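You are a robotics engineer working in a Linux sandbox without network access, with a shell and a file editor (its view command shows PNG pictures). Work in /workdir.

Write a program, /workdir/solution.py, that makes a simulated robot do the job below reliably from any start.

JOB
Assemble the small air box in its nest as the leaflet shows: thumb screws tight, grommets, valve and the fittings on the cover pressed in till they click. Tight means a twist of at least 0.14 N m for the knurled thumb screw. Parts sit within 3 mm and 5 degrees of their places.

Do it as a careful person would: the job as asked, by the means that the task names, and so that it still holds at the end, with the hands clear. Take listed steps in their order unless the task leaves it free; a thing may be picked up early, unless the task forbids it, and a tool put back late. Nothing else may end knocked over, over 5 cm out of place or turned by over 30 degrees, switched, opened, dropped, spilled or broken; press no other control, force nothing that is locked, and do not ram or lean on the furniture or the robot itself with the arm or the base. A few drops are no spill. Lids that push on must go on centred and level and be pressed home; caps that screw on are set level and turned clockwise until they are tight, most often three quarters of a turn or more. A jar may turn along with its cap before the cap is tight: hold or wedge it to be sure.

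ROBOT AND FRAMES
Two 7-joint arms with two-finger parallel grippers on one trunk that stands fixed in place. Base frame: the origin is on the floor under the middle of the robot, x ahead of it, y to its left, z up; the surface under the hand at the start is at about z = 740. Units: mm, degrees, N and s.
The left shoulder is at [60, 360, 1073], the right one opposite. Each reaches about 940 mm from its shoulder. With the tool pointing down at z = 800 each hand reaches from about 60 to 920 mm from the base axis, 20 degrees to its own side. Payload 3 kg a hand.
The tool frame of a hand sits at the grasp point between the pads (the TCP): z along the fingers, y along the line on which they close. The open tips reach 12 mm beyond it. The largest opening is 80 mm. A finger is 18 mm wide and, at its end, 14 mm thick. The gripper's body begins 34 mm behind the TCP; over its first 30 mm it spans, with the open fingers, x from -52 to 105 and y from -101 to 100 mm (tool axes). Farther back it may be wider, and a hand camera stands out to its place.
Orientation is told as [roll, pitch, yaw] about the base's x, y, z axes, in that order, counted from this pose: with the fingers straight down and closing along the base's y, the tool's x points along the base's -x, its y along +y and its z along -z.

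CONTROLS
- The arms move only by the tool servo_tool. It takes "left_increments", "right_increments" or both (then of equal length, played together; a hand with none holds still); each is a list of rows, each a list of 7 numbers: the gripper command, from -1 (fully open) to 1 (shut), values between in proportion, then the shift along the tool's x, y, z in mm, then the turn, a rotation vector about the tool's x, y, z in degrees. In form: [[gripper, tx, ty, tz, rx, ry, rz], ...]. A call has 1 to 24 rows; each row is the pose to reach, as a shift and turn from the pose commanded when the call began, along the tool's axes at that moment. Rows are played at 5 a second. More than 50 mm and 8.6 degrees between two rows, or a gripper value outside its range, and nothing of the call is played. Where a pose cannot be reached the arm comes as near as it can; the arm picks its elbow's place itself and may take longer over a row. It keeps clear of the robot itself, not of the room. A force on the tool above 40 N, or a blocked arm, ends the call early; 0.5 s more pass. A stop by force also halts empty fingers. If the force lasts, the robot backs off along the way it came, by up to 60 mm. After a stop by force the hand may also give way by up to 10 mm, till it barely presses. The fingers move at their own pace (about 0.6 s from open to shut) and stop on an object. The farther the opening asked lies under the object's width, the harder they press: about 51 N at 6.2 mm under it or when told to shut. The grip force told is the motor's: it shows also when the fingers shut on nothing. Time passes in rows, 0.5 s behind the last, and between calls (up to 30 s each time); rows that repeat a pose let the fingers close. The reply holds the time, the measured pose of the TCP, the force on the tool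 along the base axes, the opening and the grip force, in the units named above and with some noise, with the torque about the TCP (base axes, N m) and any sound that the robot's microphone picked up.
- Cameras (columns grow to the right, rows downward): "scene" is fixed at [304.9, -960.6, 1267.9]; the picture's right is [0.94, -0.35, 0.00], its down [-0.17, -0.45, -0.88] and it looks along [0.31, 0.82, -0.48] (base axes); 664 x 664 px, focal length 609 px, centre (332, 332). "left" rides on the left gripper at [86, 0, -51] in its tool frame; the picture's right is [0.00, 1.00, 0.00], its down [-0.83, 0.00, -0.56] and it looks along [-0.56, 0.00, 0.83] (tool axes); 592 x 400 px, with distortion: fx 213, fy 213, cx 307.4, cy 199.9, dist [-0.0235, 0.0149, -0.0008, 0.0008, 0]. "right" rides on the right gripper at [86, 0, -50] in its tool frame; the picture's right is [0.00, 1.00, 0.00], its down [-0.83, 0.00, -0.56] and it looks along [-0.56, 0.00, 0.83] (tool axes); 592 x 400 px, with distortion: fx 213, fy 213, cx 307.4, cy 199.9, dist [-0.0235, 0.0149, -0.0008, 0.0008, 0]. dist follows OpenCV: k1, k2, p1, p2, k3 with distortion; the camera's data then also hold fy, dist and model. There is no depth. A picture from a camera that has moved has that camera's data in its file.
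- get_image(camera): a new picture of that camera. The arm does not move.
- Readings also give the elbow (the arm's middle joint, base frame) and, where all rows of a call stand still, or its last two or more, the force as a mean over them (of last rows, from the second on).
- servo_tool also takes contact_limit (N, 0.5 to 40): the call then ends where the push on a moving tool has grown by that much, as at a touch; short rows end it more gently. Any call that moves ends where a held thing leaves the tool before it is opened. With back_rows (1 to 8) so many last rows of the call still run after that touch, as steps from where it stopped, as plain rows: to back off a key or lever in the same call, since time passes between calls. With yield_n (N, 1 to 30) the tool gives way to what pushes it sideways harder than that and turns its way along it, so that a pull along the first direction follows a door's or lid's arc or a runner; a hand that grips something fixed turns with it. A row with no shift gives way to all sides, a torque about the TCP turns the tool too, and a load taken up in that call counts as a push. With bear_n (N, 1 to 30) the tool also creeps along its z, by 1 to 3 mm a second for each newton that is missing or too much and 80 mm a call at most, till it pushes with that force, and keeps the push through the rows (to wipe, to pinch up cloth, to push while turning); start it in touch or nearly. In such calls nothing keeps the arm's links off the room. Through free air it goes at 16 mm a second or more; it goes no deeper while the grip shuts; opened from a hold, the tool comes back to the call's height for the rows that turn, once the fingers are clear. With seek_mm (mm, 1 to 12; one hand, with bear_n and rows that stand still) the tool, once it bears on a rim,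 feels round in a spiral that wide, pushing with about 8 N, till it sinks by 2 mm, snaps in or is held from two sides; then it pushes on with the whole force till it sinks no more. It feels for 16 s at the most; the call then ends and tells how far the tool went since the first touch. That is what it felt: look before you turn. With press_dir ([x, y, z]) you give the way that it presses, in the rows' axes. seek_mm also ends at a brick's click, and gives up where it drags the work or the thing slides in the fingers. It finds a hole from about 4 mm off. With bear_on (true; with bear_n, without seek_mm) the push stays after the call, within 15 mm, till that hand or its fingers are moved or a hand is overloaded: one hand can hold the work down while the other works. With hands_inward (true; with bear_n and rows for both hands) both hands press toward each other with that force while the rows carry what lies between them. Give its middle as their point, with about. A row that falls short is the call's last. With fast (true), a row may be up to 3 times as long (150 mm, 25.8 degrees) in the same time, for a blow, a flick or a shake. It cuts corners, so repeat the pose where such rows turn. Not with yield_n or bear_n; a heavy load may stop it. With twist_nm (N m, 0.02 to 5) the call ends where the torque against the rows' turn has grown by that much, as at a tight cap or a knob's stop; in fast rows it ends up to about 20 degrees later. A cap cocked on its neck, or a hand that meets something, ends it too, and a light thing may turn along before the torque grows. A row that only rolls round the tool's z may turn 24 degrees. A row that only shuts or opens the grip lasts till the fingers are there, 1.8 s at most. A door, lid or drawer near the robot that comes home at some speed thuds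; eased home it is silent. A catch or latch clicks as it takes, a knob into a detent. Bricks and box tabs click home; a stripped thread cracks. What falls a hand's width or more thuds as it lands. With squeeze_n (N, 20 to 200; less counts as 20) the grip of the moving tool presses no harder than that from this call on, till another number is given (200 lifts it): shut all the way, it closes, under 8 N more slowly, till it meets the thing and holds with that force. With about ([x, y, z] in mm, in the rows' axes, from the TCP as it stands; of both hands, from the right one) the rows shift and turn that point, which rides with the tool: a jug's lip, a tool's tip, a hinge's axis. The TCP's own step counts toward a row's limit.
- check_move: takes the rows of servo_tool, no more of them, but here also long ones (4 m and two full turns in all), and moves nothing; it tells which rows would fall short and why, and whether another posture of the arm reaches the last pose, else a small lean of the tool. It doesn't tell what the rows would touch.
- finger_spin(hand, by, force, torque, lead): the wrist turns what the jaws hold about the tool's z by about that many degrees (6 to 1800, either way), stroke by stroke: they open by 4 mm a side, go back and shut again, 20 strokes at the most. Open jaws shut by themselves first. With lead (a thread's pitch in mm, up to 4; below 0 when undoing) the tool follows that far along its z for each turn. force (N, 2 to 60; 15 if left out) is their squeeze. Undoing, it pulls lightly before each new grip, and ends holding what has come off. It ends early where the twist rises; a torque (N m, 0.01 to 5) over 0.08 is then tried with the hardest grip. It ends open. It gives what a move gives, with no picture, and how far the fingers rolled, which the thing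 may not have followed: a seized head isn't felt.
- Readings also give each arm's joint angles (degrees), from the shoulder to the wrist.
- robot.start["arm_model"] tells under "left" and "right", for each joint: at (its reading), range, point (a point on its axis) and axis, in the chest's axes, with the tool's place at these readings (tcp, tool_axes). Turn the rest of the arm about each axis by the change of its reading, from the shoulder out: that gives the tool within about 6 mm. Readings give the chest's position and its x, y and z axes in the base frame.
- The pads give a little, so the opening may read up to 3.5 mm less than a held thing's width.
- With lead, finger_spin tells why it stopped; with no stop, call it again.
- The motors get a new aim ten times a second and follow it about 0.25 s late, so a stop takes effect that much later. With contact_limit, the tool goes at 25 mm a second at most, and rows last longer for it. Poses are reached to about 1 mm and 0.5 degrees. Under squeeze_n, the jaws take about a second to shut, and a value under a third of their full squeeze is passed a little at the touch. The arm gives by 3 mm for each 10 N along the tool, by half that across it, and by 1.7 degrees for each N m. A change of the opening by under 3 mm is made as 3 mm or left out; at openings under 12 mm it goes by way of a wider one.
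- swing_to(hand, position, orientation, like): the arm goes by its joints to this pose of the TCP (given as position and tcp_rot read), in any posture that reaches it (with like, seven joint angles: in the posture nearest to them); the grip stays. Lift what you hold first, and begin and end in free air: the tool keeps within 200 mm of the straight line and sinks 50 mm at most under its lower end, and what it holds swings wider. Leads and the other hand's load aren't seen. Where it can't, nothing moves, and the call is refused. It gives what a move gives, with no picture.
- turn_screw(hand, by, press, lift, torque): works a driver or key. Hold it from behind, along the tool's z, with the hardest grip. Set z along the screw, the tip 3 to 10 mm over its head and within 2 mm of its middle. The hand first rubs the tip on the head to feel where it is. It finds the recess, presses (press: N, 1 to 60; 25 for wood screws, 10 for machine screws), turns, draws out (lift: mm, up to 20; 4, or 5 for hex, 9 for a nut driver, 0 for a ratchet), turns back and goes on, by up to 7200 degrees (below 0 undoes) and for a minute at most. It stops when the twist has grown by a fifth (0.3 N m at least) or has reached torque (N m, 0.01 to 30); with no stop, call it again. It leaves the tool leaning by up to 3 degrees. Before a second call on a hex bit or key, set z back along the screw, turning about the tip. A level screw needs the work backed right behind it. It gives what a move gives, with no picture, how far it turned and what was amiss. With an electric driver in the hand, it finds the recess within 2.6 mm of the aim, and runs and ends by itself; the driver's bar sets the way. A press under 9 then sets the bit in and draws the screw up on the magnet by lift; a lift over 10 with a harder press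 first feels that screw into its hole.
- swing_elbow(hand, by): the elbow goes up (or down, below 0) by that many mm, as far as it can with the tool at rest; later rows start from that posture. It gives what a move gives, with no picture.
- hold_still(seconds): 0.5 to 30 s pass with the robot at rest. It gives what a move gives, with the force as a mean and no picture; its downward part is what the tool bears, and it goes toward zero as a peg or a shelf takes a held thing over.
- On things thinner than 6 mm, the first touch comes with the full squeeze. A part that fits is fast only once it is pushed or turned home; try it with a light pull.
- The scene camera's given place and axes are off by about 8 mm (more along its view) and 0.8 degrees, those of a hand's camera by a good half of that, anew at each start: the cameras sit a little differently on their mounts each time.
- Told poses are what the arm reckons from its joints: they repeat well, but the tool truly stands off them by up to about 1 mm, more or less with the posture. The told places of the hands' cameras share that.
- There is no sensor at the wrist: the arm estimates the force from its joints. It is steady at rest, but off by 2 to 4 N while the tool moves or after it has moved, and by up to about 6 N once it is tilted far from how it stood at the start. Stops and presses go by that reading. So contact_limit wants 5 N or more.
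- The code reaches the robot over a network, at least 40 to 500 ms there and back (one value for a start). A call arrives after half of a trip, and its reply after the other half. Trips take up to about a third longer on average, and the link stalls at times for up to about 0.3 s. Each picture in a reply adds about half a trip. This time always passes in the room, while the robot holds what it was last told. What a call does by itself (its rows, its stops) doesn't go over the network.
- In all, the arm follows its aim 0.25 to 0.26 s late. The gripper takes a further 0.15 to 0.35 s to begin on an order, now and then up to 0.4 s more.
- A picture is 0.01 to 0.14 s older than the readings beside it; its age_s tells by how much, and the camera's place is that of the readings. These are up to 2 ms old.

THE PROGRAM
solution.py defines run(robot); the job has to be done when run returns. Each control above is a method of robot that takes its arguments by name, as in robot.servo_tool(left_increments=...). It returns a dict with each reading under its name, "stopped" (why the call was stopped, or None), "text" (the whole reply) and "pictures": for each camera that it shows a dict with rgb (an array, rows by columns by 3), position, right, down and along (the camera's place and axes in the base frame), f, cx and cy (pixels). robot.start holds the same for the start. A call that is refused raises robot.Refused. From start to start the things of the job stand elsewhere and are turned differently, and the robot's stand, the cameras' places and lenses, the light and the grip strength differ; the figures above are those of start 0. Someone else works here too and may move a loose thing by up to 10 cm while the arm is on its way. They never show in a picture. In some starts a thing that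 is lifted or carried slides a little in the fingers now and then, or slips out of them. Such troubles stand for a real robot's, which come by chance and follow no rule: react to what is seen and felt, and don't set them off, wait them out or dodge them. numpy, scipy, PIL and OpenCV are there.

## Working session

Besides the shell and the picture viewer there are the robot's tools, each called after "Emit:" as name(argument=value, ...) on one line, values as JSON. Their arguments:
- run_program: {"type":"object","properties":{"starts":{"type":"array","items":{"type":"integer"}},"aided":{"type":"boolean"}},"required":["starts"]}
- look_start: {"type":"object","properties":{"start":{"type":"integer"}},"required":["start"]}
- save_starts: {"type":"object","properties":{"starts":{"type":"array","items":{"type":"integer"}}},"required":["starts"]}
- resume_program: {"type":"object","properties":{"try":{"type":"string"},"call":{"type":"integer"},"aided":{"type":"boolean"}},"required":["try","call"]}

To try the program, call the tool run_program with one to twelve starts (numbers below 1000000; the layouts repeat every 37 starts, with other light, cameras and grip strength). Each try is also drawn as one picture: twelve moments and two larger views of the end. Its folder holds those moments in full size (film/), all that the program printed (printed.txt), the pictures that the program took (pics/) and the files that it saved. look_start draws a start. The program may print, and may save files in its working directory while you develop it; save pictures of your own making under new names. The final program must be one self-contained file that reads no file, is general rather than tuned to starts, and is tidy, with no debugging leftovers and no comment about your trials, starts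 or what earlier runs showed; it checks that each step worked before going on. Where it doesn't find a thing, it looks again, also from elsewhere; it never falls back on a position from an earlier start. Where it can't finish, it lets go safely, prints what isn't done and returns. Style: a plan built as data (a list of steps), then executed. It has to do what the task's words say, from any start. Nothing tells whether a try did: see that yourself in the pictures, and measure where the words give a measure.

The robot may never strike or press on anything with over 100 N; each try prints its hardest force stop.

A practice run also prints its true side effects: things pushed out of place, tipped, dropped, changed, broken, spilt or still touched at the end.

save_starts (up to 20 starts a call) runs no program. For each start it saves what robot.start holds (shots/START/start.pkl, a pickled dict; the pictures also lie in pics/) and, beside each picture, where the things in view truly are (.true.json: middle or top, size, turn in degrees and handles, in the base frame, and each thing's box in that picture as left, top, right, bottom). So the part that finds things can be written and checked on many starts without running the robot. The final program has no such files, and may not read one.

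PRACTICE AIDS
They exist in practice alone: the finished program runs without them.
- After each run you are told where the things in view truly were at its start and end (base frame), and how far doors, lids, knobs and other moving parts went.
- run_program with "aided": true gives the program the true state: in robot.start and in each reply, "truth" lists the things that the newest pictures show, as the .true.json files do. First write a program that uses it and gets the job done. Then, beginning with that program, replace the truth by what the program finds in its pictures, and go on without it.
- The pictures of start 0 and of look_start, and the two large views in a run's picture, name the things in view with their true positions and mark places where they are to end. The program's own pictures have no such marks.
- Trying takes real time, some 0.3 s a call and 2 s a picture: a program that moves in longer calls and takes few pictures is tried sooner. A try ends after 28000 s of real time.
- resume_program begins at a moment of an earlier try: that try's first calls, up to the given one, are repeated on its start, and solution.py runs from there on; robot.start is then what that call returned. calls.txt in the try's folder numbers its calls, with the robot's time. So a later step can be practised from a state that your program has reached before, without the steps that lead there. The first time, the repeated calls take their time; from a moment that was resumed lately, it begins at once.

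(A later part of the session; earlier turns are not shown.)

```bash
cd /workdir && cat src/65_bench.py && cat exp/debug.py exp/head.py mk.sh
```

```text
# ------------------------------------------------------------------ the bench

OPTICS = np.array([(0, 1, 0), (-0.83, 0, -0.56), (-0.56, 0, 0.83)])     # a hand camera's right, down and along
SIGHT = turn(Y, -20) @ Z        # the middle of what it sees beyond the fingers
HAND = np.vstack([BODY[::3], finger_points(80)[::9], finger_points(12)[::9]])
HEADROOM = 66                   # hands and loads travel this far over the table at least, clear of anything not yet seen
FIXED = ("housing", "trays", *SCENERY)


def viewpoint(eye, yaw, lean):
    R = turn(Z, yaw) @ turn(Y, lean) @ DOWN
    return frame(eye - R @ CAMERA, R)


def around(point, reach):
    """The part of the bench within reach of a point."""
    return (max(point[0] - reach, BENCH[0]), min(point[0] + reach, BENCH[1]),
            max(point[1] - reach, BENCH[2]), min(point[1] + reach, BENCH[3]))


class Bench:
    """What is known of the things on the bench, and the means to get about among them and to look at them."""

    def __init__(self, robot, wanted):
        self.arms, self.wanted = [Arm(robot, side) for side in ("left", "right")], wanted
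        self.things, self.fitted, self.refuted, self.last_seen = [], [], [], {}
        self.obscure = set()        # kinds of which the whole bench has shown no clear one

    def the(self, kind):
        return next(t for t in self.things if t.kind == kind)

    def loose(self, kind=None):
        return [t for t in self.things if t.kind not in FIXED and t not in self.fitted and kind in (None, t.kind)]

    def missing(self, kind):
        return self.wanted[kind] - sum(t.kind == kind for t in self.things)

    def beside(self, thing):
        return [t for t in self.things if t is not thing and np.linalg.norm(t.middle - thing.middle) < t.shape.radius + thing.shape.radius + 50]

    def relief(self, *without):
        return Relief(t for t in self.things if t not in without)

    def nearer_arm(self, point):
        return self.arms[int(point[1] < self.the("housing").pose[1, 3])]

    @staticmethod
    def clear(poses, points, relief):
        lowest = np.min(poses[:, 2, :3] @ points.T, 1) + poses[:, 2, 3]
        return (relief.spare(poses, points, 24) > 12) & (lowest > TABLE + HEADROOM)

    def go(self, arm, goal, opening=None):
        """Up, across at the lowest safe height, and down."""
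        points, relief = np.vstack([HAND, arm.held.skin[::5]]) if arm.held else HAND, self.relief()
        detour = frame((450, (arm.pose[1, 3] + goal[1, 3]) / 2, 0), DOWN)
        for via, height in itertools.product(([], [detour]), np.arange(TABLE + HEADROOM, 1100, 15)):
            corners = [raised(T, max(height - T[2, 3], 0)) for T in (arm.pose, *via, goal)]
            across = corners[:1] + [T for pair in itertools.pairwise(corners) for T in arm.chain.sweep(*pair)]
            if self.clear(np.array(across), points, relief).all() and arm.chain.solve(np.array(across))[1][1:].min() > -1:
                if corners[0][2, 3] > arm.pose[2, 3]:
                    arm.move(corners[0])
                arm.raise_elbow()
                arm.follow(across[1:] + (corners[-1:] + between(corners[-1], goal, 30) if height > goal[2, 3] else []), opening)
                return
        raise Setback(f"no way for the {arm.side} hand")

    def park(self, arm):
        if gap(arm.pose, arm.home)[0] > 20:
            self.go(arm, arm.home, 80)
            if abs(arm.joints[2]) > 45:
                arm.unwind()

    def travel(self, arm, goal, opening=None):
        """One arm works at a time: the other makes way first. An arm whose shoulder has wound up goes by way of home."""
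        self.park(self.arms[arm is self.arms[0]])
        if abs(arm.joints[2]) > 110 and not arm.held:
            self.park(arm)
        self.go(arm, goal, opening)

    def look_round(self, arm, points, distances, count, relief):
        """So many pictures that show the points well and from different sides."""
        cells = np.unique(np.round((points - points.mean(0))[:, :2] / (0.45 * distances[0])), axis=0, return_inverse=True)[1].ravel()
        aims = np.array([points[cells == k].mean(0) for k in range(cells.max() + 1)])
        R = (turn(Z, np.arange(0, 360, 30))[:, None] @ turn(Y, np.array([-25, -8, 10])) @ DOWN).reshape(-1, 3, 3)
        tools = np.concatenate([frame(aims[:, None] - R @ (CAMERA + d * SIGHT), R).reshape(-1, 4, 4) for d in distances])
        tools = tools[(arm.chain.solve(tools)[1] > 8) & self.clear(tools, HAND, self.relief())]
        postures, points = arm.chain.solve(np.concatenate([tools, [arm.pose]]))[0], points.astype("f4")
        rays = points - (tools[:, None, :3, :3] @ CAMERA + tools[:, None, :3, 3]).astype("f4")
        right, down, along = np.moveaxis(rays @ (tools[:, :3, :3] @ OPTICS.T).astype("f4"), -1, 0)
        shown = (abs(right) < 1.05 * along) & (down > -0.8 * along) & (down < 0.22 * along)
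        for share in (0.03, 0.06, 0.1, 0.15, 0.21, 0.28, 0.4):
            shown &= relief.at(points - share * rays) < points[:, 2] - share * rays[..., 2]
        worth, rays = shown * np.minimum(distances[0] / np.linalg.norm(rays, axis=-1), 1) ** 2, unit(rays)
        gains, chosen = worth / (1 + abs(postures[:-1] - postures[-1]).max(1, keepdims=True) / 500).astype("f4"), []
        while len(chosen) < count and gains.any():
            chosen.append(np.argmax(gains.sum(1)))
            gains *= 1 - worth[chosen[-1]] * (0.3 + 0.7 * np.sum(rays * rays[chosen[-1]], -1).clip(0) ** 6)
            gains[chosen[-1]] = 0
        views, here = [], -1
        while chosen:
            here = min(chosen, key=lambda c: max(gap(arm.pose, tools[c])[0] / 5, *abs(postures[c] - postures[here])))
            chosen.remove(here)
            with contextlib.suppress(Setback):
                self.travel(arm, tools[here], 80)
                views.append(arm.look())
        return views

    def look_over(self, box, distance, count, arms):
        """Pictures of a region, each arm taking the part on its side."""
        relief, points = self.relief(), lattice(box, [8], distance / 6).reshape(-1, 3).astype(float)
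        points = points[Relief(t for t in self.things if t.kind in SCENERY).at(points, 10) == TABLE]
        points[:, 2] += relief.at(points)
        shares = [points[[len(arms) == 1 or self.nearer_arm(p) is arm for p in points]] for arm in arms]
        return [view for arm, share in zip(arms, shares) if len(share)
                for view in self.look_round(arm, share, (distance, 1.3 * distance), round(count * len(share) / len(points)), relief)]

    def survey(self):
        """Finds the nest, corrects the cameras on it, and finds the parts."""
        views = []
        for arm, ys in ((self.arms[1], (-140, 30)), (self.arms[0], (300, 120)), (self.arms[1], (-330, -60))):
            for x, y in ((470, ys[0]), (600, ys[0]), (600, ys[1]), (470, ys[1])):
                self.travel(arm, viewpoint((x, y, TABLE + 220), 0, 15), 80)
                views.append(arm.look())
            station = find_station(views)
            if station[0].score > 0.2:
                break
        else:
            raise Setback("the housing is not to be seen")
        self.things = station + [Thing("room", SHAPES["room"], station[0].pose)] \
            + [Thing("leaflet", SHAPES["leaflet"], station[0].pose @ flat(x, 230, 0)) for x in (-28, 28)]
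        x, y = station[0].pose[:2, 3]
        box = (x - 290, x + 380, y - 590, y + 500)
        views += self.look_over(box, 225, 40, self.arms[::-1])
        calibrate(station, [v for v in views if np.linalg.norm(station[1].skin[::9] - v.eye, axis=1).min() < 270
                            or np.linalg.norm(station[0].middle - v.eye) < 270])
        self.the("room").pose, leaflet = station[0].pose, find_leaflet(views, station[0].pose)
        if leaflet.score > LIKELY:      # or else all the space in which it may stand is kept clear of
            self.things[3:] = [leaflet]
        self.take_stock(views, box)

    def take_stock(self, views, box, first=None):
        """Looks in pictures of a region for the parts that are missing."""
        for kind in (k for k in LARGE if k in self.wanted and self.missing(k)):
            thing = find_large(kind, views, self.things)
            if thing and thing.score > LIKELY:
                self.things.append(thing)
        wanted = {k: self.missing(k) for k in sorted(SMALL, key=lambda k: k != first)}
        self.things += find_small(wanted, views, self.things, box, self.refuted)

    def measured(self, thing, views):
        """A loose thing as new pictures show it."""
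        others = self.beside(thing)
        views = nearest_views(thing, views, 5, others)
        if thing.kind in LARGE:
            return fit(thing, views, others, (9, 6, 4, 3, 2, 1.5))
        relief = self.relief(thing)
        again = judged(fit(thing, views, others), views, others, relief)
        return max(at_rest(again, views, others, relief), best_near(thing.kind, thing.skin.mean(0), views, others, relief),
                   key=lambda t: t.score)

    def forget(self, thing):
        self.things.remove(thing)
        self.last_seen[thing.kind] = thing.middle

    def examine(self, arm, thing):
        """Has a close look at a loose thing, and at what stands beside it. False if that doesn't bear it out."""
        distances = np.array((150, 190, 240) if thing.shape.radius > 50 else (125, 155, 195, 250))
        seen, views, least = thing, [], LIKELY if thing.kind in self.obscure or thing.kind in LARGE else CLEAR
        for count, farther in ((3, 0), (4, 12)):
            views += self.look_round(arm, seen.skin[::len(seen.skin) // 30], distances + farther, count, self.relief(thing))
            seen = self.measured(thing, views)
            if not 0.27 < seen.score < 0.46:
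                break
        for other in set(self.beside(thing)) & set(self.loose()):
            other.pose = self.sighted(other, views).pose
        if seen.score < least:
            self.forget(thing)
            self.refuted.append(thing)
            return False
        thing.pose, thing.score = seen.pose, seen.score
        return True

    def sighted(self, thing, views):
        """A thing whose pose is known well, as the hand sees it from where it is now."""
        seen = fit(thing, views, self.beside(thing), (4, 3, 2, 1.5), NEARLY, thing)
        return seen if seen.score > LIKELY and gap(seen.pose, thing.pose)[0] < 4 else thing

    def search(self, kind):
        """Looks for a part, first where one was last seen and then all over the bench. Pauses after each patch."""
        origin = self.the("housing").middle
        last = self.last_seen.get(kind, origin)
        patches = [origin + (x, y, 0) for x in (-180, 40, 260) for y in range(-520, 521, 260)]
        for middle in [last] * (kind in self.last_seen) + sorted(patches, key=lambda p: np.linalg.norm(p - last)):
            box = around(middle, 150)
            views = self.look_over(box, 175, 8, [self.nearer_arm(middle)])
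            for thing in (t for t in self.loose() if np.all(abs(t.middle - middle)[:2] < 140)):
                if self.measured(thing, views).score < (LIKELY if thing.kind in LARGE else CLEAR):
                    self.forget(thing)
            self.take_stock(views, box, kind)
            yield

# ======================= development only =======================
import pickle,time,os,resource,sys
np.set_printoptions(precision=1,suppress=True,linewidth=200)
LOG=open('log.txt','w'); ST=dict(call=0,job=None,views=[],step=-1)
def log(*a):
    j=ST['job']; t=max(x.reply['t'] for x in j.arms) if j else 0
    print(f'[{ST["call"]} {t:.0f}s]',*a,file=LOG,flush=True)
class Counting:
    def __init__(s,r): s.r=r; s.start=r.start; s.Refused=r.Refused
    def __getattr__(s,n):
        def f(**k):
            ST['call']+=1; r=getattr(s.r,n)(**k)
            if n.startswith('swing'): log('     ',n)
            if r.get('heard'): log('     heard',r['heard'])
            if r.get('stopped') and 'changed by as much' not in r['stopped']: log('     stopped:',r['stopped'][:200])
            for key in r:
                if 'out of reach' in key and n!='swing_elbow': log('     ',key,r[key],r.get(key.split()[0]+'_joint angles'))
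            for side in ('left','right'):
                q=r.get(side+'_joint angles')
                if q is not None and (abs(q[2])>90)!=ST.get(side,False): ST[side]=abs(q[2])>90; log('      posture',side,q)
            return r
        return f
def loc(p): return place(inverse(ST['job'].the('housing').pose),p)
def dT(T):
    R=T[:3,:3]; l=angle(R[:,2],-Z); return f"{'u' if R[2,0]>0 else 'd'}{l:.0f}"+(f"r{abs(angle(R[:,1],Z)-90):.0f}" if abs(R[2,1])>.1 else '')+f"y{heading(T@frame(R=DOWN)):.0f}"
def dt(t): return f'{t.kind}{t.middle} t{tilt(t.pose):.0f} s{t.score:.2f}'
def wrap(cls,name,before=None,after=None):
    f=getattr(cls,name)
    @functools.wraps(f)
    def g(*a,**k):
        c=before(*a,**k) if before else None
        r=f(*a,**k)
        if after: after(c,r,*a,**k)
        return r
    setattr(cls,name,g)
def _look(c,v,arm):
    j=ST['job']; v.call=ST['call']
    ST['views'].append(dict(call=ST['call'],side=arm.side,tool=arm.told,opening=arm.opening,mount=(arm.rig.mount,arm.rig.offset),who=sys._getframe(2).f_code.co_name,
        things=[(t.kind,t.pose.astype('f4')) for t in j.things],held=arm.held and (arm.held.kind,arm.held.pose)))
    with open('looks.pkl','ab') as f: pickle.dump(ST['views'].pop(),f)
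wrap(Arm,'look',after=_look)
wrap(Arm,'feel',after=lambda c,r,arm,T:log(f'    feel {r:.1f} z{arm.pose[2,3]:.1f} xy{(arm.pose-T)[:2,3]}','touch' if arm.trouble else ''))
wrap(Arm,'bear',lambda arm,*a,**k:arm.pose,lambda c,r,arm,*a,**k:log(f'    bear{a}{k or ""} d{(arm.pose-c)[:3,3]} z{arm.pose[2,3]:.1f} F{arm.force}'))
wrap(Arm,'read',after=lambda c,r,arm,rep:(setattr(arm,'force',np.array(rep[arm.side+'_force'])),'fingers rolled' in rep and log('    spin',rep['fingers rolled'],f'z{arm.pose[2,3]:.1f}')))
wrap(Bench,'take_stock',lambda j,*a:list(j.things),lambda c,r,j,v,*a:log(f'  stock({len(v)} views):',*[dt(t) for t in j.things if t not in c],'| missing',[k for k in j.wanted if j.missing(k)]))
wrap(Bench,'look_over',lambda j,box,*a:log('  look over',np.round(box)))
wrap(Bench,'measured',after=lambda c,r,j,t,v:log('  measured',dt(r),'local',loc(r.middle),'moved %.1f %.0f'%(np.linalg.norm(r.middle-t.middle),angle(r.pose[:3,2],t.pose[:3,2])),f'(was s{t.score:.2f})'))
wrap(Bench,'examine',after=lambda c,r,j,arm,t:r or log('  REFUTED',dt(t)))
wrap(Bench,'sighted',after=lambda c,r,j,t,v:t.kind in('housing','cover','trays') and log(f'    sighted {t.kind} {(r.pose-t.pose)[:3,3]} {heading(r.pose)-heading(t.pose):.1f} s{r.score:.2f} n{len(v)}' if r is not t else f'    sighted {t.kind} FAILED'))
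wrap(Job,'way',after=lambda c,r,j,*a:log('  way',r and ' > '.join(f'{"LR"[m.arm]}{"*"*m.start.pinched} w{m.width:.0f}/{m.opening:.0f} {dT(m.take)}-{dT(m.give)} t{tilt(m.end.thing.pose):.0f}{"H"*bool(m.end.seat)} ({m.effort:.1f}/{m.price:.1f})' for m in r)))
wrap(Job,'check_load',lambda j,arm,v:arm.held,lambda c,r,j,arm,v:log(f'    load {arm.held.middle-c.middle} {rotvec(arm.held.pose[:3,:3]@c.pose[:3,:3].T)}',f's{arm.held.score:.2f}' if arm.held is not c else 'NOFIT',f'w{arm.opening} gf{arm.grip_force}'))
wrap(Job,'grip',after=lambda c,r,j,arm,k,w:log(f'    grip {bool(r)} w{arm.opening}/{w:.1f} gf{arm.grip_force}'))
wrap(Job,'insert',lambda j,arm,s,b=None:log('  insert'))
wrap(Job,'set_down',lambda j,*a:log('  set_down'))
wrap(Job,'release',after=lambda c,r,j,*a:log('  released at',loc(r.pose[:3,3]),'tilt %.1f'%tilt(r.pose)))
wrap(Job,'check_seat',after=lambda c,r,j,arm,t,s:log('  seat',(inverse(j.seated(s).pose)@t.pose)[:3,3],'tilt %.1f yaw %.2f'%(tilt(t.pose),heading(inverse(r)@t.pose))))
def _play(c,r,arm,poses,*a,**k):
    if sys._getframe(2).f_code.co_name=='tighten': log(f'    turn {heading(c)-heading(arm.pose):.0f} tz{-arm.torque[2]:.2f} gf{arm.grip_force}')
wrap(Arm,'play',lambda arm,*a,**k:arm.pose,_play)
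wrap(Arm,'jaws',after=lambda c,r,arm,o,**k:sys._getframe(2).f_code.co_name=='tighten' and log(f'    jaws {o} tz{-arm.torque[2]:.2f}'))
_print=print
def print(*a,**k):
    if 'file' not in k: log('!!',*a)
    _print(*a,**k)
SEATS=list(dict.fromkeys(s[1] for s in PLAN if len(s)>1))
def state(j):
    ix=j.things.index
    return dict(things=[(t.kind,t.pose,t.score) for t in j.things],fitted=[ix(t) for t in j.fitted],seats=[(SEATS.index(s),ix(t),j.arms.index(a)) for s,(t,a) in j.filled.items()],mounts=[(a.rig.mount,a.rig.offset) for a in j.arms],sore=j.sore,last=j.last_seen,call=ST['call'],start=ST['start'],done=[PLAN.index(s) for s in j.done],heard=[a.heard for a in j.arms])
def restore(j,d):
    if 'seats' not in d:
        old=[*range(11),11,11,12,12,13,13,14,14,11,12,13,14,*range(15,20)]; d['seats']=[(old[s],t,a) for s,t,a in d['filled']]; full=[SEATS[s[0]] for s in d['seats']]
        d['done']=[0]+[n for n,s in enumerate(PLAN) if s[-1] in full and (s[0] is not Job.tighten or RESUME[1]>22)]
    j.things=[Thing(k,SHAPES[k],T,s) for k,T,s in d['things']]; j.fitted=[j.things[i] for i in d['fitted']]; j.filled={SEATS[s]:(j.things[t],j.arms[a]) for s,t,a in d['seats']}; j.last_seen=d['last']; j.done={PLAN[n] for n in d['done']}
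    for a,m,h in zip(j.arms,d['mounts'],d.get('heard',[set(),set()])): a.rig.mount,a.rig.offset=m; a.heard=h
def run(robot):
    d=RESUME and pickle.load(open(f'/workdir/runs/{RESUME[0]}/state{RESUME[1]}.pkl','rb'))
    if d: robot.start={**d['start'],**robot.start}; ST['call']=d['call']
    ST['start']={k:v for k,v in robot.start.items() if k not in('pictures','truth')}
    job=Job(Counting(robot),Counter(step[1].kind for step in PLAN if Job.fit_part in step)); ST['job']=job; tries=Counter()
    if d: restore(job,d)
    while (to_do:=[s for s in PLAN if s not in job.done]) and tries[to_do[0]]<ATTEMPTS:
        step=to_do[0]; n=PLAN.index(step); tries[step]+=1
        if n>=STOP or os.path.exists('stop') or os.path.exists('../stop'): break
        if n and not os.path.exists(f'state{n}.pkl'): job.arms[0].play([job.arms[0].pose]); pickle.dump(state(job),open(f'state{n}.pkl','wb'))
        log(f'STEP {n} {step[0].__name__} {step[-1].kind if len(step)>1 else ""} try {tries[step]} cpu {time.process_time():.0f}'); attempt(job,*step)
        if n==0: log('leaflet',[(loc(t.pose[:3,3]),round(t.score,2)) for t in job.things if t.kind=='leaflet'],'mounts',*[(a.rig.mount[:3,3],rotvec(a.rig.mount[:3,:3]),a.rig.offset) for a in job.arms])
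    if to_do: attempt(job,Job.hands_clear)
    print(f'FAILED at {n}' if to_do else 'DONE',f't={job.arms[1].reply["t"]:.0f} cpu={time.process_time():.0f} mem={resource.getrusage(0).ru_maxrss/1e3:.0f}')

import pickle,sys
np.set_printoptions(precision=1,suppress=True,linewidth=200)
def begin(robot,run):
    import glob
    d=pickle.load(open(sorted(glob.glob(f'/workdir/runs/{run}/state*.pkl'))[0],'rb')); robot.start={**d['start'],**robot.start}
    arms=[Arm(robot,s) for s in ('left','right')]
    for a,m in zip(arms,d['mounts']): a.rig.mount,a.rig.offset=m
    return arms
def show(arm,tag):
    r=arm.reply; s=arm.side; print(tag,'t%.1f'%r['t'],r[s+'_position'],'F',r[s+'_force'],'w',r[s+'_gripper_width'],r[s+'_finger_force'],r.get('heard') or '',(r.get('stopped') or '')[:60])
def truth(robot,names=('grommet','housing','cover','filter'),cam='scene'):
    t=robot.get_image(camera=cam).get('truth') or []; t=t['things'] if isinstance(t,dict) else t
    print('   ',*[f"{x['name'].split()[-1][:4]}{[round(v) for v in x['centre']]}t{x.get('tilt')}" for x in t if any(n in x['name'] for n in names)])
#!/bin/bash
# mk.sh [STOP [RUN STEP]] builds a logging solution.py; mk.sh final builds the plain one
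cd /workdir
if [ "$1" = final ]; then cat src/[1-8]*.py > solution.py; else
cat src/[1-8]*.py exp/debug.py > solution.py; echo "STOP=${1:-99}" >> solution.py
if [ -n "$2" ]; then r=$2; echo "RESUME=('$r',$3)" >> solution.py; python3 -c "import pickle;print('$r call',pickle.load(open('runs/$r/state$3.pkl','rb'))['call'])"; else echo "RESUME=None" >> solution.py; fi; fi
python3 -c "import solution" && python3 -m pyflakes solution.py 2>/dev/null | head
```

```bash
cd /workdir && cat src/60_plan.py src/28_hand.py
```

```text
# ------------------------------------------------------------ planning grasps

@dataclass(frozen=True)
class Grip:
    """Two faces of a part: their middle, the part's axis that joins them, their distance and half their length."""
    middle: tuple
    axis: str
    width: float
    half: float
    price: float = 0.0


@dataclass(frozen=True)
class Handling:
    """How a kind of part is gripped and set down."""
    grips: tuple
    symmetry: int = 24      # how many turns about its axis look alike
    rests: tuple = (0, 90)  # the tilts at which it may be set down on the table
    rights: float = 8       # how far off such a tilt it may be let go
    squeeze: float = 30
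    squash: float = 0       # for soft parts: the share of their width to which the jaws close
    large: bool = False
    holes: tuple = ()       # where its underside comes to lie when it is stood in a hole of the trays


def waist(z0, z1, width, price=0.0):
    return Grip((0, 0, (z0 + z1) / 2), "y", width, (z1 - z0) / 2, price)


def ends(height, half):
    return Grip((0, 0, height / 2), "z", height, half, 0.8)


HANDLING = {
    "grommet": Handling((waist(10.1, 18, 21.6), waist(0, 10, 13, 0.8), ends(18, 6)), rests=(0, 90, 180), rights=16, squash=0.7),
    "bush": Handling((waist(17.1, 25, 13.4), waist(2, 14, 7.2, 0.8), ends(25, 3.5)), rests=(80,), rights=16),
    "valve": Handling((waist(8, 18, 15.5), waist(0, 8, 9.2, 0.8), ends(18, 4.5)), rests=(0, 90, 180), squash=0.76),
    "baffle": Handling((Grip((0, 0, 17.8), "x", 11.5, 4.2), *(Grip((0, s * 32, 16), "x", 2.5, 5, 1.5) for s in SIGNS)), 2, (0,), 0),
    "grid": Handling((waist(1, 9, 10.7), *(Grip((s * 42, 0, 5), "y", 10.7, 4, 1.5) for s in SIGNS),
                      *(Grip((0, s * 53.8, 4.6), "y", 3.5, 4, 4) for s in SIGNS),
                      *(Grip((s * 27.9, t * 18, 4.5), "x", 2.5, 3.5, 4) for s in SIGNS for t in SIGNS)),
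                     2, (0,), 0, 40, large=True),
    "filter": Handling((waist(23.5, 36, 10.5),), 2, (0,), 0, 40, large=True),
    "cover": Handling((Grip((*TUBE, 48), "x", 44, 9),), 1, (0,), 0, 50, large=True),
    "screw": Handling((waist(32.6, 43, 21.3), waist(16.5, 27, 11, 0.8), ends(43, 2.4)), rests=(75,), rights=16, squeeze=40),
    "bung": Handling((waist(11, 21, 15.7), waist(0, 7, 10.5, 0.8), ends(21, 5)), rests=(0, 98, 180)),
    "elbow": Handling((waist(13, 27, 15.7), Grip((9, 0, 21.9), "x", 33.7, 5), ends(30.5, 5)), 1, (90,), squeeze=40,
                      holes=((254, 185, 4.3), (-24, 142.3, 11.3), (-120, 142.3, 11.3))),
    "sensor": Handling((waist(11.1, 24.1, 18.1), Grip((7, 0, 18.8), "x", 40, 4.3), ends(24.1, 4.3)), 1, (0, 90), squeeze=40),
    "straightener": Handling((waist(14, 26, 11.9), waist(0, 13.5, 39.2, 0.8)), rests=(0,)),
    "cap": Handling((waist(12.8, 26.2, 41.3), waist(2, 12, 55.1, 1.5)), rests=(0,)),
}
OPENINGS = ((14, 0), (8, 0.4), (4.5, 1.5))      # how much wider than the part the jaws may open, and at what price

@functools.cache
def grasps_of(kind):
    """The ways to grip a part: tool poses in its frame, widths, and prices for how poorly the pads lie on it."""
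    handling, found = HANDLING[kind], []
    for grip in handling.grips:
        closing, boxes = {"x": turn(Z, 90), "y": np.eye(3), "z": turn(X, 90)}[grip.axis], finger_boxes(grip.width + 1)
        skin = SHAPES[kind].skin - grip.middle
        skin = skin[(abs(skin @ closing[:, 1]) > grip.width / 2) & (np.linalg.norm(skin, axis=1) < 65)]
        leans = np.arange(-180, 180, 15 if grip.price else 7.5)
        leans = leans[abs(leans) < (5 if grip.axis == "z" and handling.symmetry > 2 else 50 if handling.large else 181)]
        flips = (0, 180) if handling.symmetry == 1 or grip.axis == "z" else (0,)
        for flip, lean, x, z in itertools.product(flips, leans, (0, -2.5, 2.5, -5, 5), (5.5, 7.5, 9.5, 11.5)):
            R = closing @ turn(Z, flip) @ turn(Y, lean) @ DOWN
            line = np.linspace(-grip.half, grip.half, 21)[:, None] * (closing[:, 2] @ R) + (x, 0, z)
            on_pad = np.mean((abs(line[:, 0]) < 9) & (line[:, 2] < TIP))
            points = (skin @ R + (x, 0, z))[:, None]
            if on_pad * grip.half > 1.6 and not np.all((points > boxes[:, 0] - 0.3) & (points < boxes[:, 1] + 0.3), -1).any():
                found.append((frame(grip.middle - R @ (x, 0, z), R), grip.width,
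                              grip.price + 3 * (1 - on_pad) ** 2 + 0.2 * (x / 5) ** 2 + 0.02 * z))
    return tuple(map(np.array, zip(*found)))


@dataclass(eq=False)
class Site:
    """Where a part is, or is to go, and for each arm and grasp the price, pose and opening with which it is held there."""
    thing: Thing
    grasps: tuple
    prices: np.ndarray
    tools: np.ndarray
    openings: np.ndarray
    pinched: bool = False   # the hold is not on two faces, so the part may turn in it
    seat: object = None     # the seat that it is in, if it is in one


def stance_prices(tools, room, sore):
    """For each arm, the price of tool poses: for leaning, for being near its limits, and for having failed before."""
    lean, roll = angle(tools[:, :3, 2], -Z), angle(tools[:, :3, 1], Z) - 90
    failed = sum(np.all(abs(tools - tool)[:, :3] < (0.3, 0.3, 0.3, 20), (1, 2)) for tool in sore)
    return np.where(room > 0, 0.6 * (lean / 45) ** 2 + (roll / 22) ** 2 + 3 * failed + 1.5 * (1 - room / 15).clip(0) ** 2, np.inf)


def site(thing, arms, relief, sore=(), choice=None, slack=0, price=0.0):
    """Works out a site for a choice of grasps, or for all. The hand may lean off a grasp by up to the slack."""
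    choice = choice or grasps_of(thing.kind)
    (grasps, widths, _), symmetry, pose = choice, HANDLING[thing.kind].symmetry, thing.pose
    if symmetry > 2:
        level = (Y if abs(tilt(pose) - 90) > 82 else np.cross(Z, pose[:3, 2])) @ pose[:3, :3]
        pose = pose @ flat(0, 0, 0, np.degrees(np.arctan2(-level[0], level[1])))
    held = (pose @ frame(R=turn(Z, np.arange(symmetry) * 360 / symmetry)))[:, None] @ grasps
    k, held, relief = np.nonzero(held[..., 2, 2] < 0)[1], held[held[..., 2, 2] < 0], relief.near(thing.middle, [thing])
    found = Site(thing, choice, np.full((len(arms), len(grasps)), np.inf), np.zeros((len(arms), len(grasps), 4, 4)),
                 np.zeros((len(arms), len(grasps))))
    for off in range(-slack, slack + 1, 8):
        tools = held @ twisted(np.eye(4), turn(Y, off), 8 * Z)
        i = np.flatnonzero((angle(tools[:, :3, 2], -Z) < 84) & (abs(angle(tools[:, :3, 1], Z) - 90) < 40))
        i = i[relief.spare(tools[i], BODY[::11], 0) > 0]
        room = np.array([arm.chain.solve(tools[i])[1] for arm in arms])
        i, room = i[room.max(0) > 0], room[:, room.max(0) > 0]
        tools, fingers, openings = tools[i], np.full(len(i), np.inf), np.zeros(len(i))
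        body = price + abs(off) / 11 + relief.crowding(tools, BODY, BODY_GRADES)
        for width, (wider, extra) in itertools.product(set(widths), OPENINGS):
            j, opening = np.flatnonzero((widths[k[i]] == width) & (body < np.inf) & (fingers > extra)), max(width + wider, 12)
            tried = extra + relief.crowding(tools[j], finger_points(opening), FINGER_GRADES)
            j, tried = j[tried < fingers[j]], tried[tried < fingers[j]]
            fingers[j], openings[j] = tried, opening
        for a, prices in enumerate(body + fingers + stance_prices(tools, room, sore)):
            j = np.argsort(prices)
            j = j[np.unique(k[i][j], return_index=True)[1]]
            j = j[prices[j] < found.prices[a, k[i][j]]]
            found.prices[a, k[i][j]], found.tools[a, k[i][j]], found.openings[a, k[i][j]] = prices[j], tools[j], openings[j]
    return found


def pad_contacts(points):
    """For sets of points in the tool frame: their least and greatest y between the pads, and a price for a poor hold."""
    x, y, z = np.moveaxis(points, -1, 0)
    inside, ends, centres, price = np.minimum(9 - abs(x), np.minimum(TIP - z, z + 6)), [], [], 0
    for sign in (-1, 1):
        outer, pad, core = (np.where(inside > margin, sign * y, -99) for margin in (-1.2, 0, 1.8))
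        weights = np.exp((pad - pad.max(1, keepdims=True)) / 0.6)
        ends.append(sign * pad.max(1))
        centres.append(np.c_[np.sum(weights * x, 1), np.sum(weights * z, 1)] / weights.sum(1, keepdims=True))
        slope, depth = (outer.max(1) - core.max(1)) / 3, np.max(inside * (weights > 0.25), 1)
        price += 4 * slope ** 2 + 0.1 * (6.5 - depth).clip(0) ** 2
    width = ends[1] - ends[0]
    askew = np.linalg.norm(centres[1] - centres[0], axis=1) / np.maximum(width, 1)
    return *ends, np.minimum(price + 5 * askew ** 2, 60) + 3 * (6.5 - width).clip(0, 9)


def pinch(thing, arms, bare, sore, random):
    """A site for a part in a tight spot, with one hold: the best that a random search over the hand's poses finds."""
    def crowding(relief, poses, points, grades):
        prices = relief.crowding(poses, points, grades)
        prices[prices == np.inf] = 14 - relief.spare(poses[prices == np.inf], points[::3], grades[-1][0]).clip(-30, 0) / 2
        return prices

    def jaws(relief, tools, openings, grades):
        return np.max([crowding(relief, shifted(T, openings[:, None] / 2 * T[:, :3, 1]), finger, grades)
                       for T in (tools, tools @ flat(0, 0, 0, 180))], 0)

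    def rate(genes):
        """A gene: yaw, lean and roll, a point near the fingertips, how far off centre the part is, and the play."""
        R = turn(Z, genes[:, 0]) @ turn(Y, genes[:, 1]) @ turn(X, genes[:, 2]) @ DOWN
        tcp = genes[:, 3:6] - 8 * R[:, :, 2]
        low, high, hold = pad_contacts((skin - tcp[:, None].astype("f4")) @ R.astype("f4"))
        tools = frame(tcp + ((low + high) / 2 + genes[:, 6])[:, None] * R[:, :, 1], R)
        widths, play = (high - low).clip(0), genes[:, 7].clip(3, 14)
        openings = (widths + play + 2 * abs(genes[:, 6])).clip(12, 80)
        prices = hold + 0.3 * abs(genes[:, 6]) + 1.5 * ((14 - play) / 9.5) ** 3 + crowding(relief, tools, BODY, BODY_GRADES) \
            + jaws(relief, tools, openings, FINGER_GRADES) + 0.5 * jaws(bare, tools, widths, FINGER_GRADES[2:])
        room = np.array([arm.chain.solve(tools)[1] for arm in arms])
        return prices + stance_prices(tools, room.clip(0.01), sore) + (room <= 0) * (14 - room / 5), tools, widths, openings

    skin, finger = thing.skin.astype("f4"), finger_points(0)[finger_points(0)[:, 1] >= 0]
    bare, relief = bare.near(thing.middle), bare.near(thing.middle, [thing])
    genes = np.c_[random.uniform((0, -45, -35), (360, 70, 35), (3000, 3)), random.choice(skin, 3000), np.tile((0, 6), (3000, 1))]
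    prices = np.concatenate([rate(batch)[0].min(0) for batch in np.split(genes, 6)])
    for count in np.geomspace(250, 8, 24).astype(int):      # each of the best goes on to the best of its offspring
        genes, prices = genes[np.argsort(prices)[:count]], np.sort(prices)[:count]
        scales = random.choice((0.25, 0.6, 1.5), (500 // count, count, 1)) * (8, 6, 5, 1.8, 1.8, 1.8, 0.5, 2)
        brood = genes + scales * random.normal(size=scales.shape)
        tried = np.vstack([prices, rate(brood.reshape(-1, 8))[0].min(0).reshape(-1, count)])
        genes, prices = np.vstack([genes[None], brood])[tried.argmin(0), np.arange(count)], tried.min(0)
    best = genes[[np.argmin(prices)]]
    prices, tools, widths, openings = rate(best)
    grasps = inverse(thing.pose) @ tools @ frame(-best[0, 6] * Y)
    return Site(thing, (grasps, widths, np.zeros(1)), np.where(prices < 14, prices, np.inf),
                np.array([tools] * len(arms)), np.array([openings] * len(arms)), True)


@dataclass(eq=False)
class Move:
    """A part carried from one site to another with one grasp."""
    start: Site
    end: Site

    def __post_init__(self):
        prices = self.start.prices + self.end.prices + self.start.grasps[2]
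        self.arm, k = np.unravel_index(np.argmin(prices), prices.shape)
        self.price, self.grasp, self.width = prices[self.arm, k], self.start.grasps[0][k], self.start.grasps[1][k]
        self.effort = self.start.prices[self.arm, k] + self.start.grasps[2][k]
        self.take, self.opening, self.give = self.start.tools[self.arm, k], self.start.openings[self.arm, k], self.end.tools[self.arm, k]


def free_spots(kind, arms, relief, box, count=3):
    """Places on the table with much room around them, in easy reach of both arms if there are such."""
    points = lattice(box, [TABLE], 20).reshape(-1, 3).astype(float)
    room = np.sum([relief.at(points, within) == TABLE for within in range(20, 141, 20)], 0) * 20.0
    reach = np.array([arm.chain.solve(frame(points + 20 * Z, DOWN))[1] for arm in arms]).clip(-20, 20)
    worth = np.where(room > SHAPES[kind].radius + 10, room + 2 * reach.sum(0), -np.inf)
    for _ in range(count):
        if worth.max() > -np.inf:
            yield points[np.argmax(worth)]
            worth[np.linalg.norm(points - points[np.argmax(worth)], axis=1) < 110] = -np.inf


def resting(kind, spot, as_it_is=None):
    """The poses in which a part may be set down on a spot, with prices. It may also be let go as it is turned, a little above."""
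    shape, handling = SHAPES[kind], HANDLING[kind]
    ways = [(turn(X, side * lean), 0) for lean in handling.rests for side in SIGNS[:1 + (handling.symmetry == 1 and lean > 0)]]
    for lying, drop in ways + [(as_it_is, drop) for drop in (1, 6, 12) if as_it_is is not None]:
        for yaw in [0] if handling.symmetry > 2 and abs(lying[2, 2]) > 0.9999 else range(0, 360, 30):
            R = turn(Z, yaw) @ lying
            pose = frame(spot - R @ shape.middle * (1, 1, 0) + Z * (drop - np.min(shape.skin @ R[2])), R)
            yield Thing(kind, shape, pose), 2 * bool(drop) + drop / 3


def cheapest_way(starts, ends, stops=(), toll=2.0):
    """The cheapest chain of moves from one of the starts to one of the ends, by way of stops at a toll each.
    A stop is a pair of sites: for setting the part down, and for taking it up again."""
    def price(way):
        return sum(move.price + toll for move in way)

    ways, found = {start: [] for start in starts}, []
    for _ in range(3):
        found += [way + [Move(here, end)] for here, way in ways.items() for end in ends]
        ways = {up: min((way + [Move(here, down)] for here, way in ways.items()), key=price) for down, up in stops}
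    return min((way for way in found if price(way) < np.inf), key=price, default=None)

# ------------------------------------------------------- the hand and its room

CAMERA = np.array([86.2, 0, -50.4])     # in the tool frame
TIP = 12.0                              # how far the fingers reach beyond the TCP


def finger_boxes(opening):
    """The fingers as boxes (low corner, high corner) in the tool frame."""
    return np.array([((-x, y0, z0), (x, y1, z1))
                     for x, inner, outer, z0, z1 in ((9, 0, 14, -6, TIP), (10, 4, 20, -16, -6), (10.5, 8, 27, -34, -16))
                     for y0, y1 in ((opening / 2 + inner, opening / 2 + outer), (-opening / 2 - outer, -opening / 2 - inner))])


def box_points(box, step):
    points = np.stack(np.meshgrid(*(np.linspace(a, b, int(np.ceil((b - a) / step)) + 1) for a, b in zip(*box))), -1)
    return points[np.any((points == box[0]) | (points == box[1]), -1)]


@functools.cache
def finger_points(opening):
    return np.vstack([box_points(box, 3.0 if box[1, 2] == TIP else 5.0) for box in finger_boxes(opening)])


BODY = np.vstack([box_points(box, step) for box, step in (        # the gripper's body, the camera and the wrist
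    (((-16, -92, -41), (16, 92, -34)), 11), (((-21, -101, -100), (21, 101, -49)), 14),
    (((-52, -15, -68), (-30, 15, -44)), 12), (((70, -15, -58), (86, 15, -44)), 12), (((86, -15, -78), (99, 15, -53)), 12),
    (((32, -8, -100), (74, 8, -72)), 14), (((-44, -88, -165), (44, 88, -118)), 32), (((-52, -52, -270), (52, 52, -185)), 35))])


class Relief:
    """The height of the highest thing over each square millimetre of the bench."""

    def __init__(self, things=(), corner=(100, -900), heights=None):
        self.corner = np.array(corner)
        self.heights = np.full((1100, 1900), TABLE, "f4") if heights is None else heights
        self._grown = {0: self.heights}
        for thing in things:
            for piece in thing.shape.solids:
                self.add(piece, thing.pose)

    def near(self, point, things=(), reach=330):
        """The part of the relief around a point, with more things in it."""
        low = np.maximum(np.round(point[:2] - self.corner).astype(int) - reach, 0)
        return Relief(things, self.corner + low, self.heights[low[0]:, low[1]:][:2 * reach, :2 * reach].copy())

    def add(self, piece, pose):
        corners = place(pose, np.vstack([piece.low, piece.high]))[:, :2] - self.corner
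        (i0, j0), (i1, j1) = np.clip([corners.min(0), corners.max(0) + 2], 0, self.heights.shape).astype(int)
        normals = piece.normals @ pose[:3, :3].T
        x, y = np.ogrid[i0:i1, j0:j1]
        top, bottom = np.full((i1 - i0, j1 - j0), np.inf), -np.inf
        for (a, b, c), offset in zip(normals, piece.offsets + normals @ pose[:3, 3]):
            z = (offset - a * (x + self.corner[0]) - b * (y + self.corner[1])) / (c if abs(c) > 1e-6 else 1e-6)
            top, bottom = (np.minimum(top, z), bottom) if c >= -1e-6 else (top, np.maximum(bottom, z))
        self.heights[i0:i1, j0:j1] = np.maximum(self.heights[i0:i1, j0:j1], np.where(top >= bottom, top, TABLE))

    def grown(self, within):
        """The greatest heights within so many mm."""
        if within not in self._grown:
            self._grown[within] = cv2.dilate(self.heights, np.ones((2 * within + 1,) * 2, "u1"))
        return self._grown[within]

    def at(self, points, within=0):
        i, j = ((points[..., k] - self.corner[k] + 0.5).astype("i4").clip(0, self.heights.shape[k] - 1) for k in (0, 1))
        return self.grown(within)[i, j]

    def spare(self, poses, points, within):
        """For each pose, how far the points that ride on it stay above the relief."""
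        spare, points = np.zeros(len(poses)), np.c_[points, np.ones(len(points))].T.astype("f4")
        poses = shifted(poses, -np.r_[self.corner, 0]).astype("f4")
        for first in range(0, len(poses), 100):
            x, y, z = (poses[first:first + 100, k] @ points for k in range(3))
            below = cv2.remap(self.grown(within), y, x, cv2.INTER_NEAREST, borderMode=cv2.BORDER_REPLICATE)
            spare[first:first + 100] = np.min(z - below, 1)
        return spare

    def crowding(self, poses, points, grades):
        """For each pose, the price of the first grade (mm beside, mm below, price) that the points keep."""
        prices, i = np.full(len(poses), np.inf), np.arange(len(poses))
        i = i[self.spare(poses, points[::11], grades[-1][0]) > grades[-1][1]]
        for beside, below, price in reversed(grades):
            i = i[self.spare(poses[i], points, beside) > below]
            prices[i] = price
        return prices


BODY_GRADES = ((12, 6, 0), (8, 3.5, 0.4), (4, 1.5, 1.5))
FINGER_GRADES = ((4, 1.4, 0), (2, 0.9, 0.5), (1, 0.7, 1.5), (0, 0.3, 4))
```

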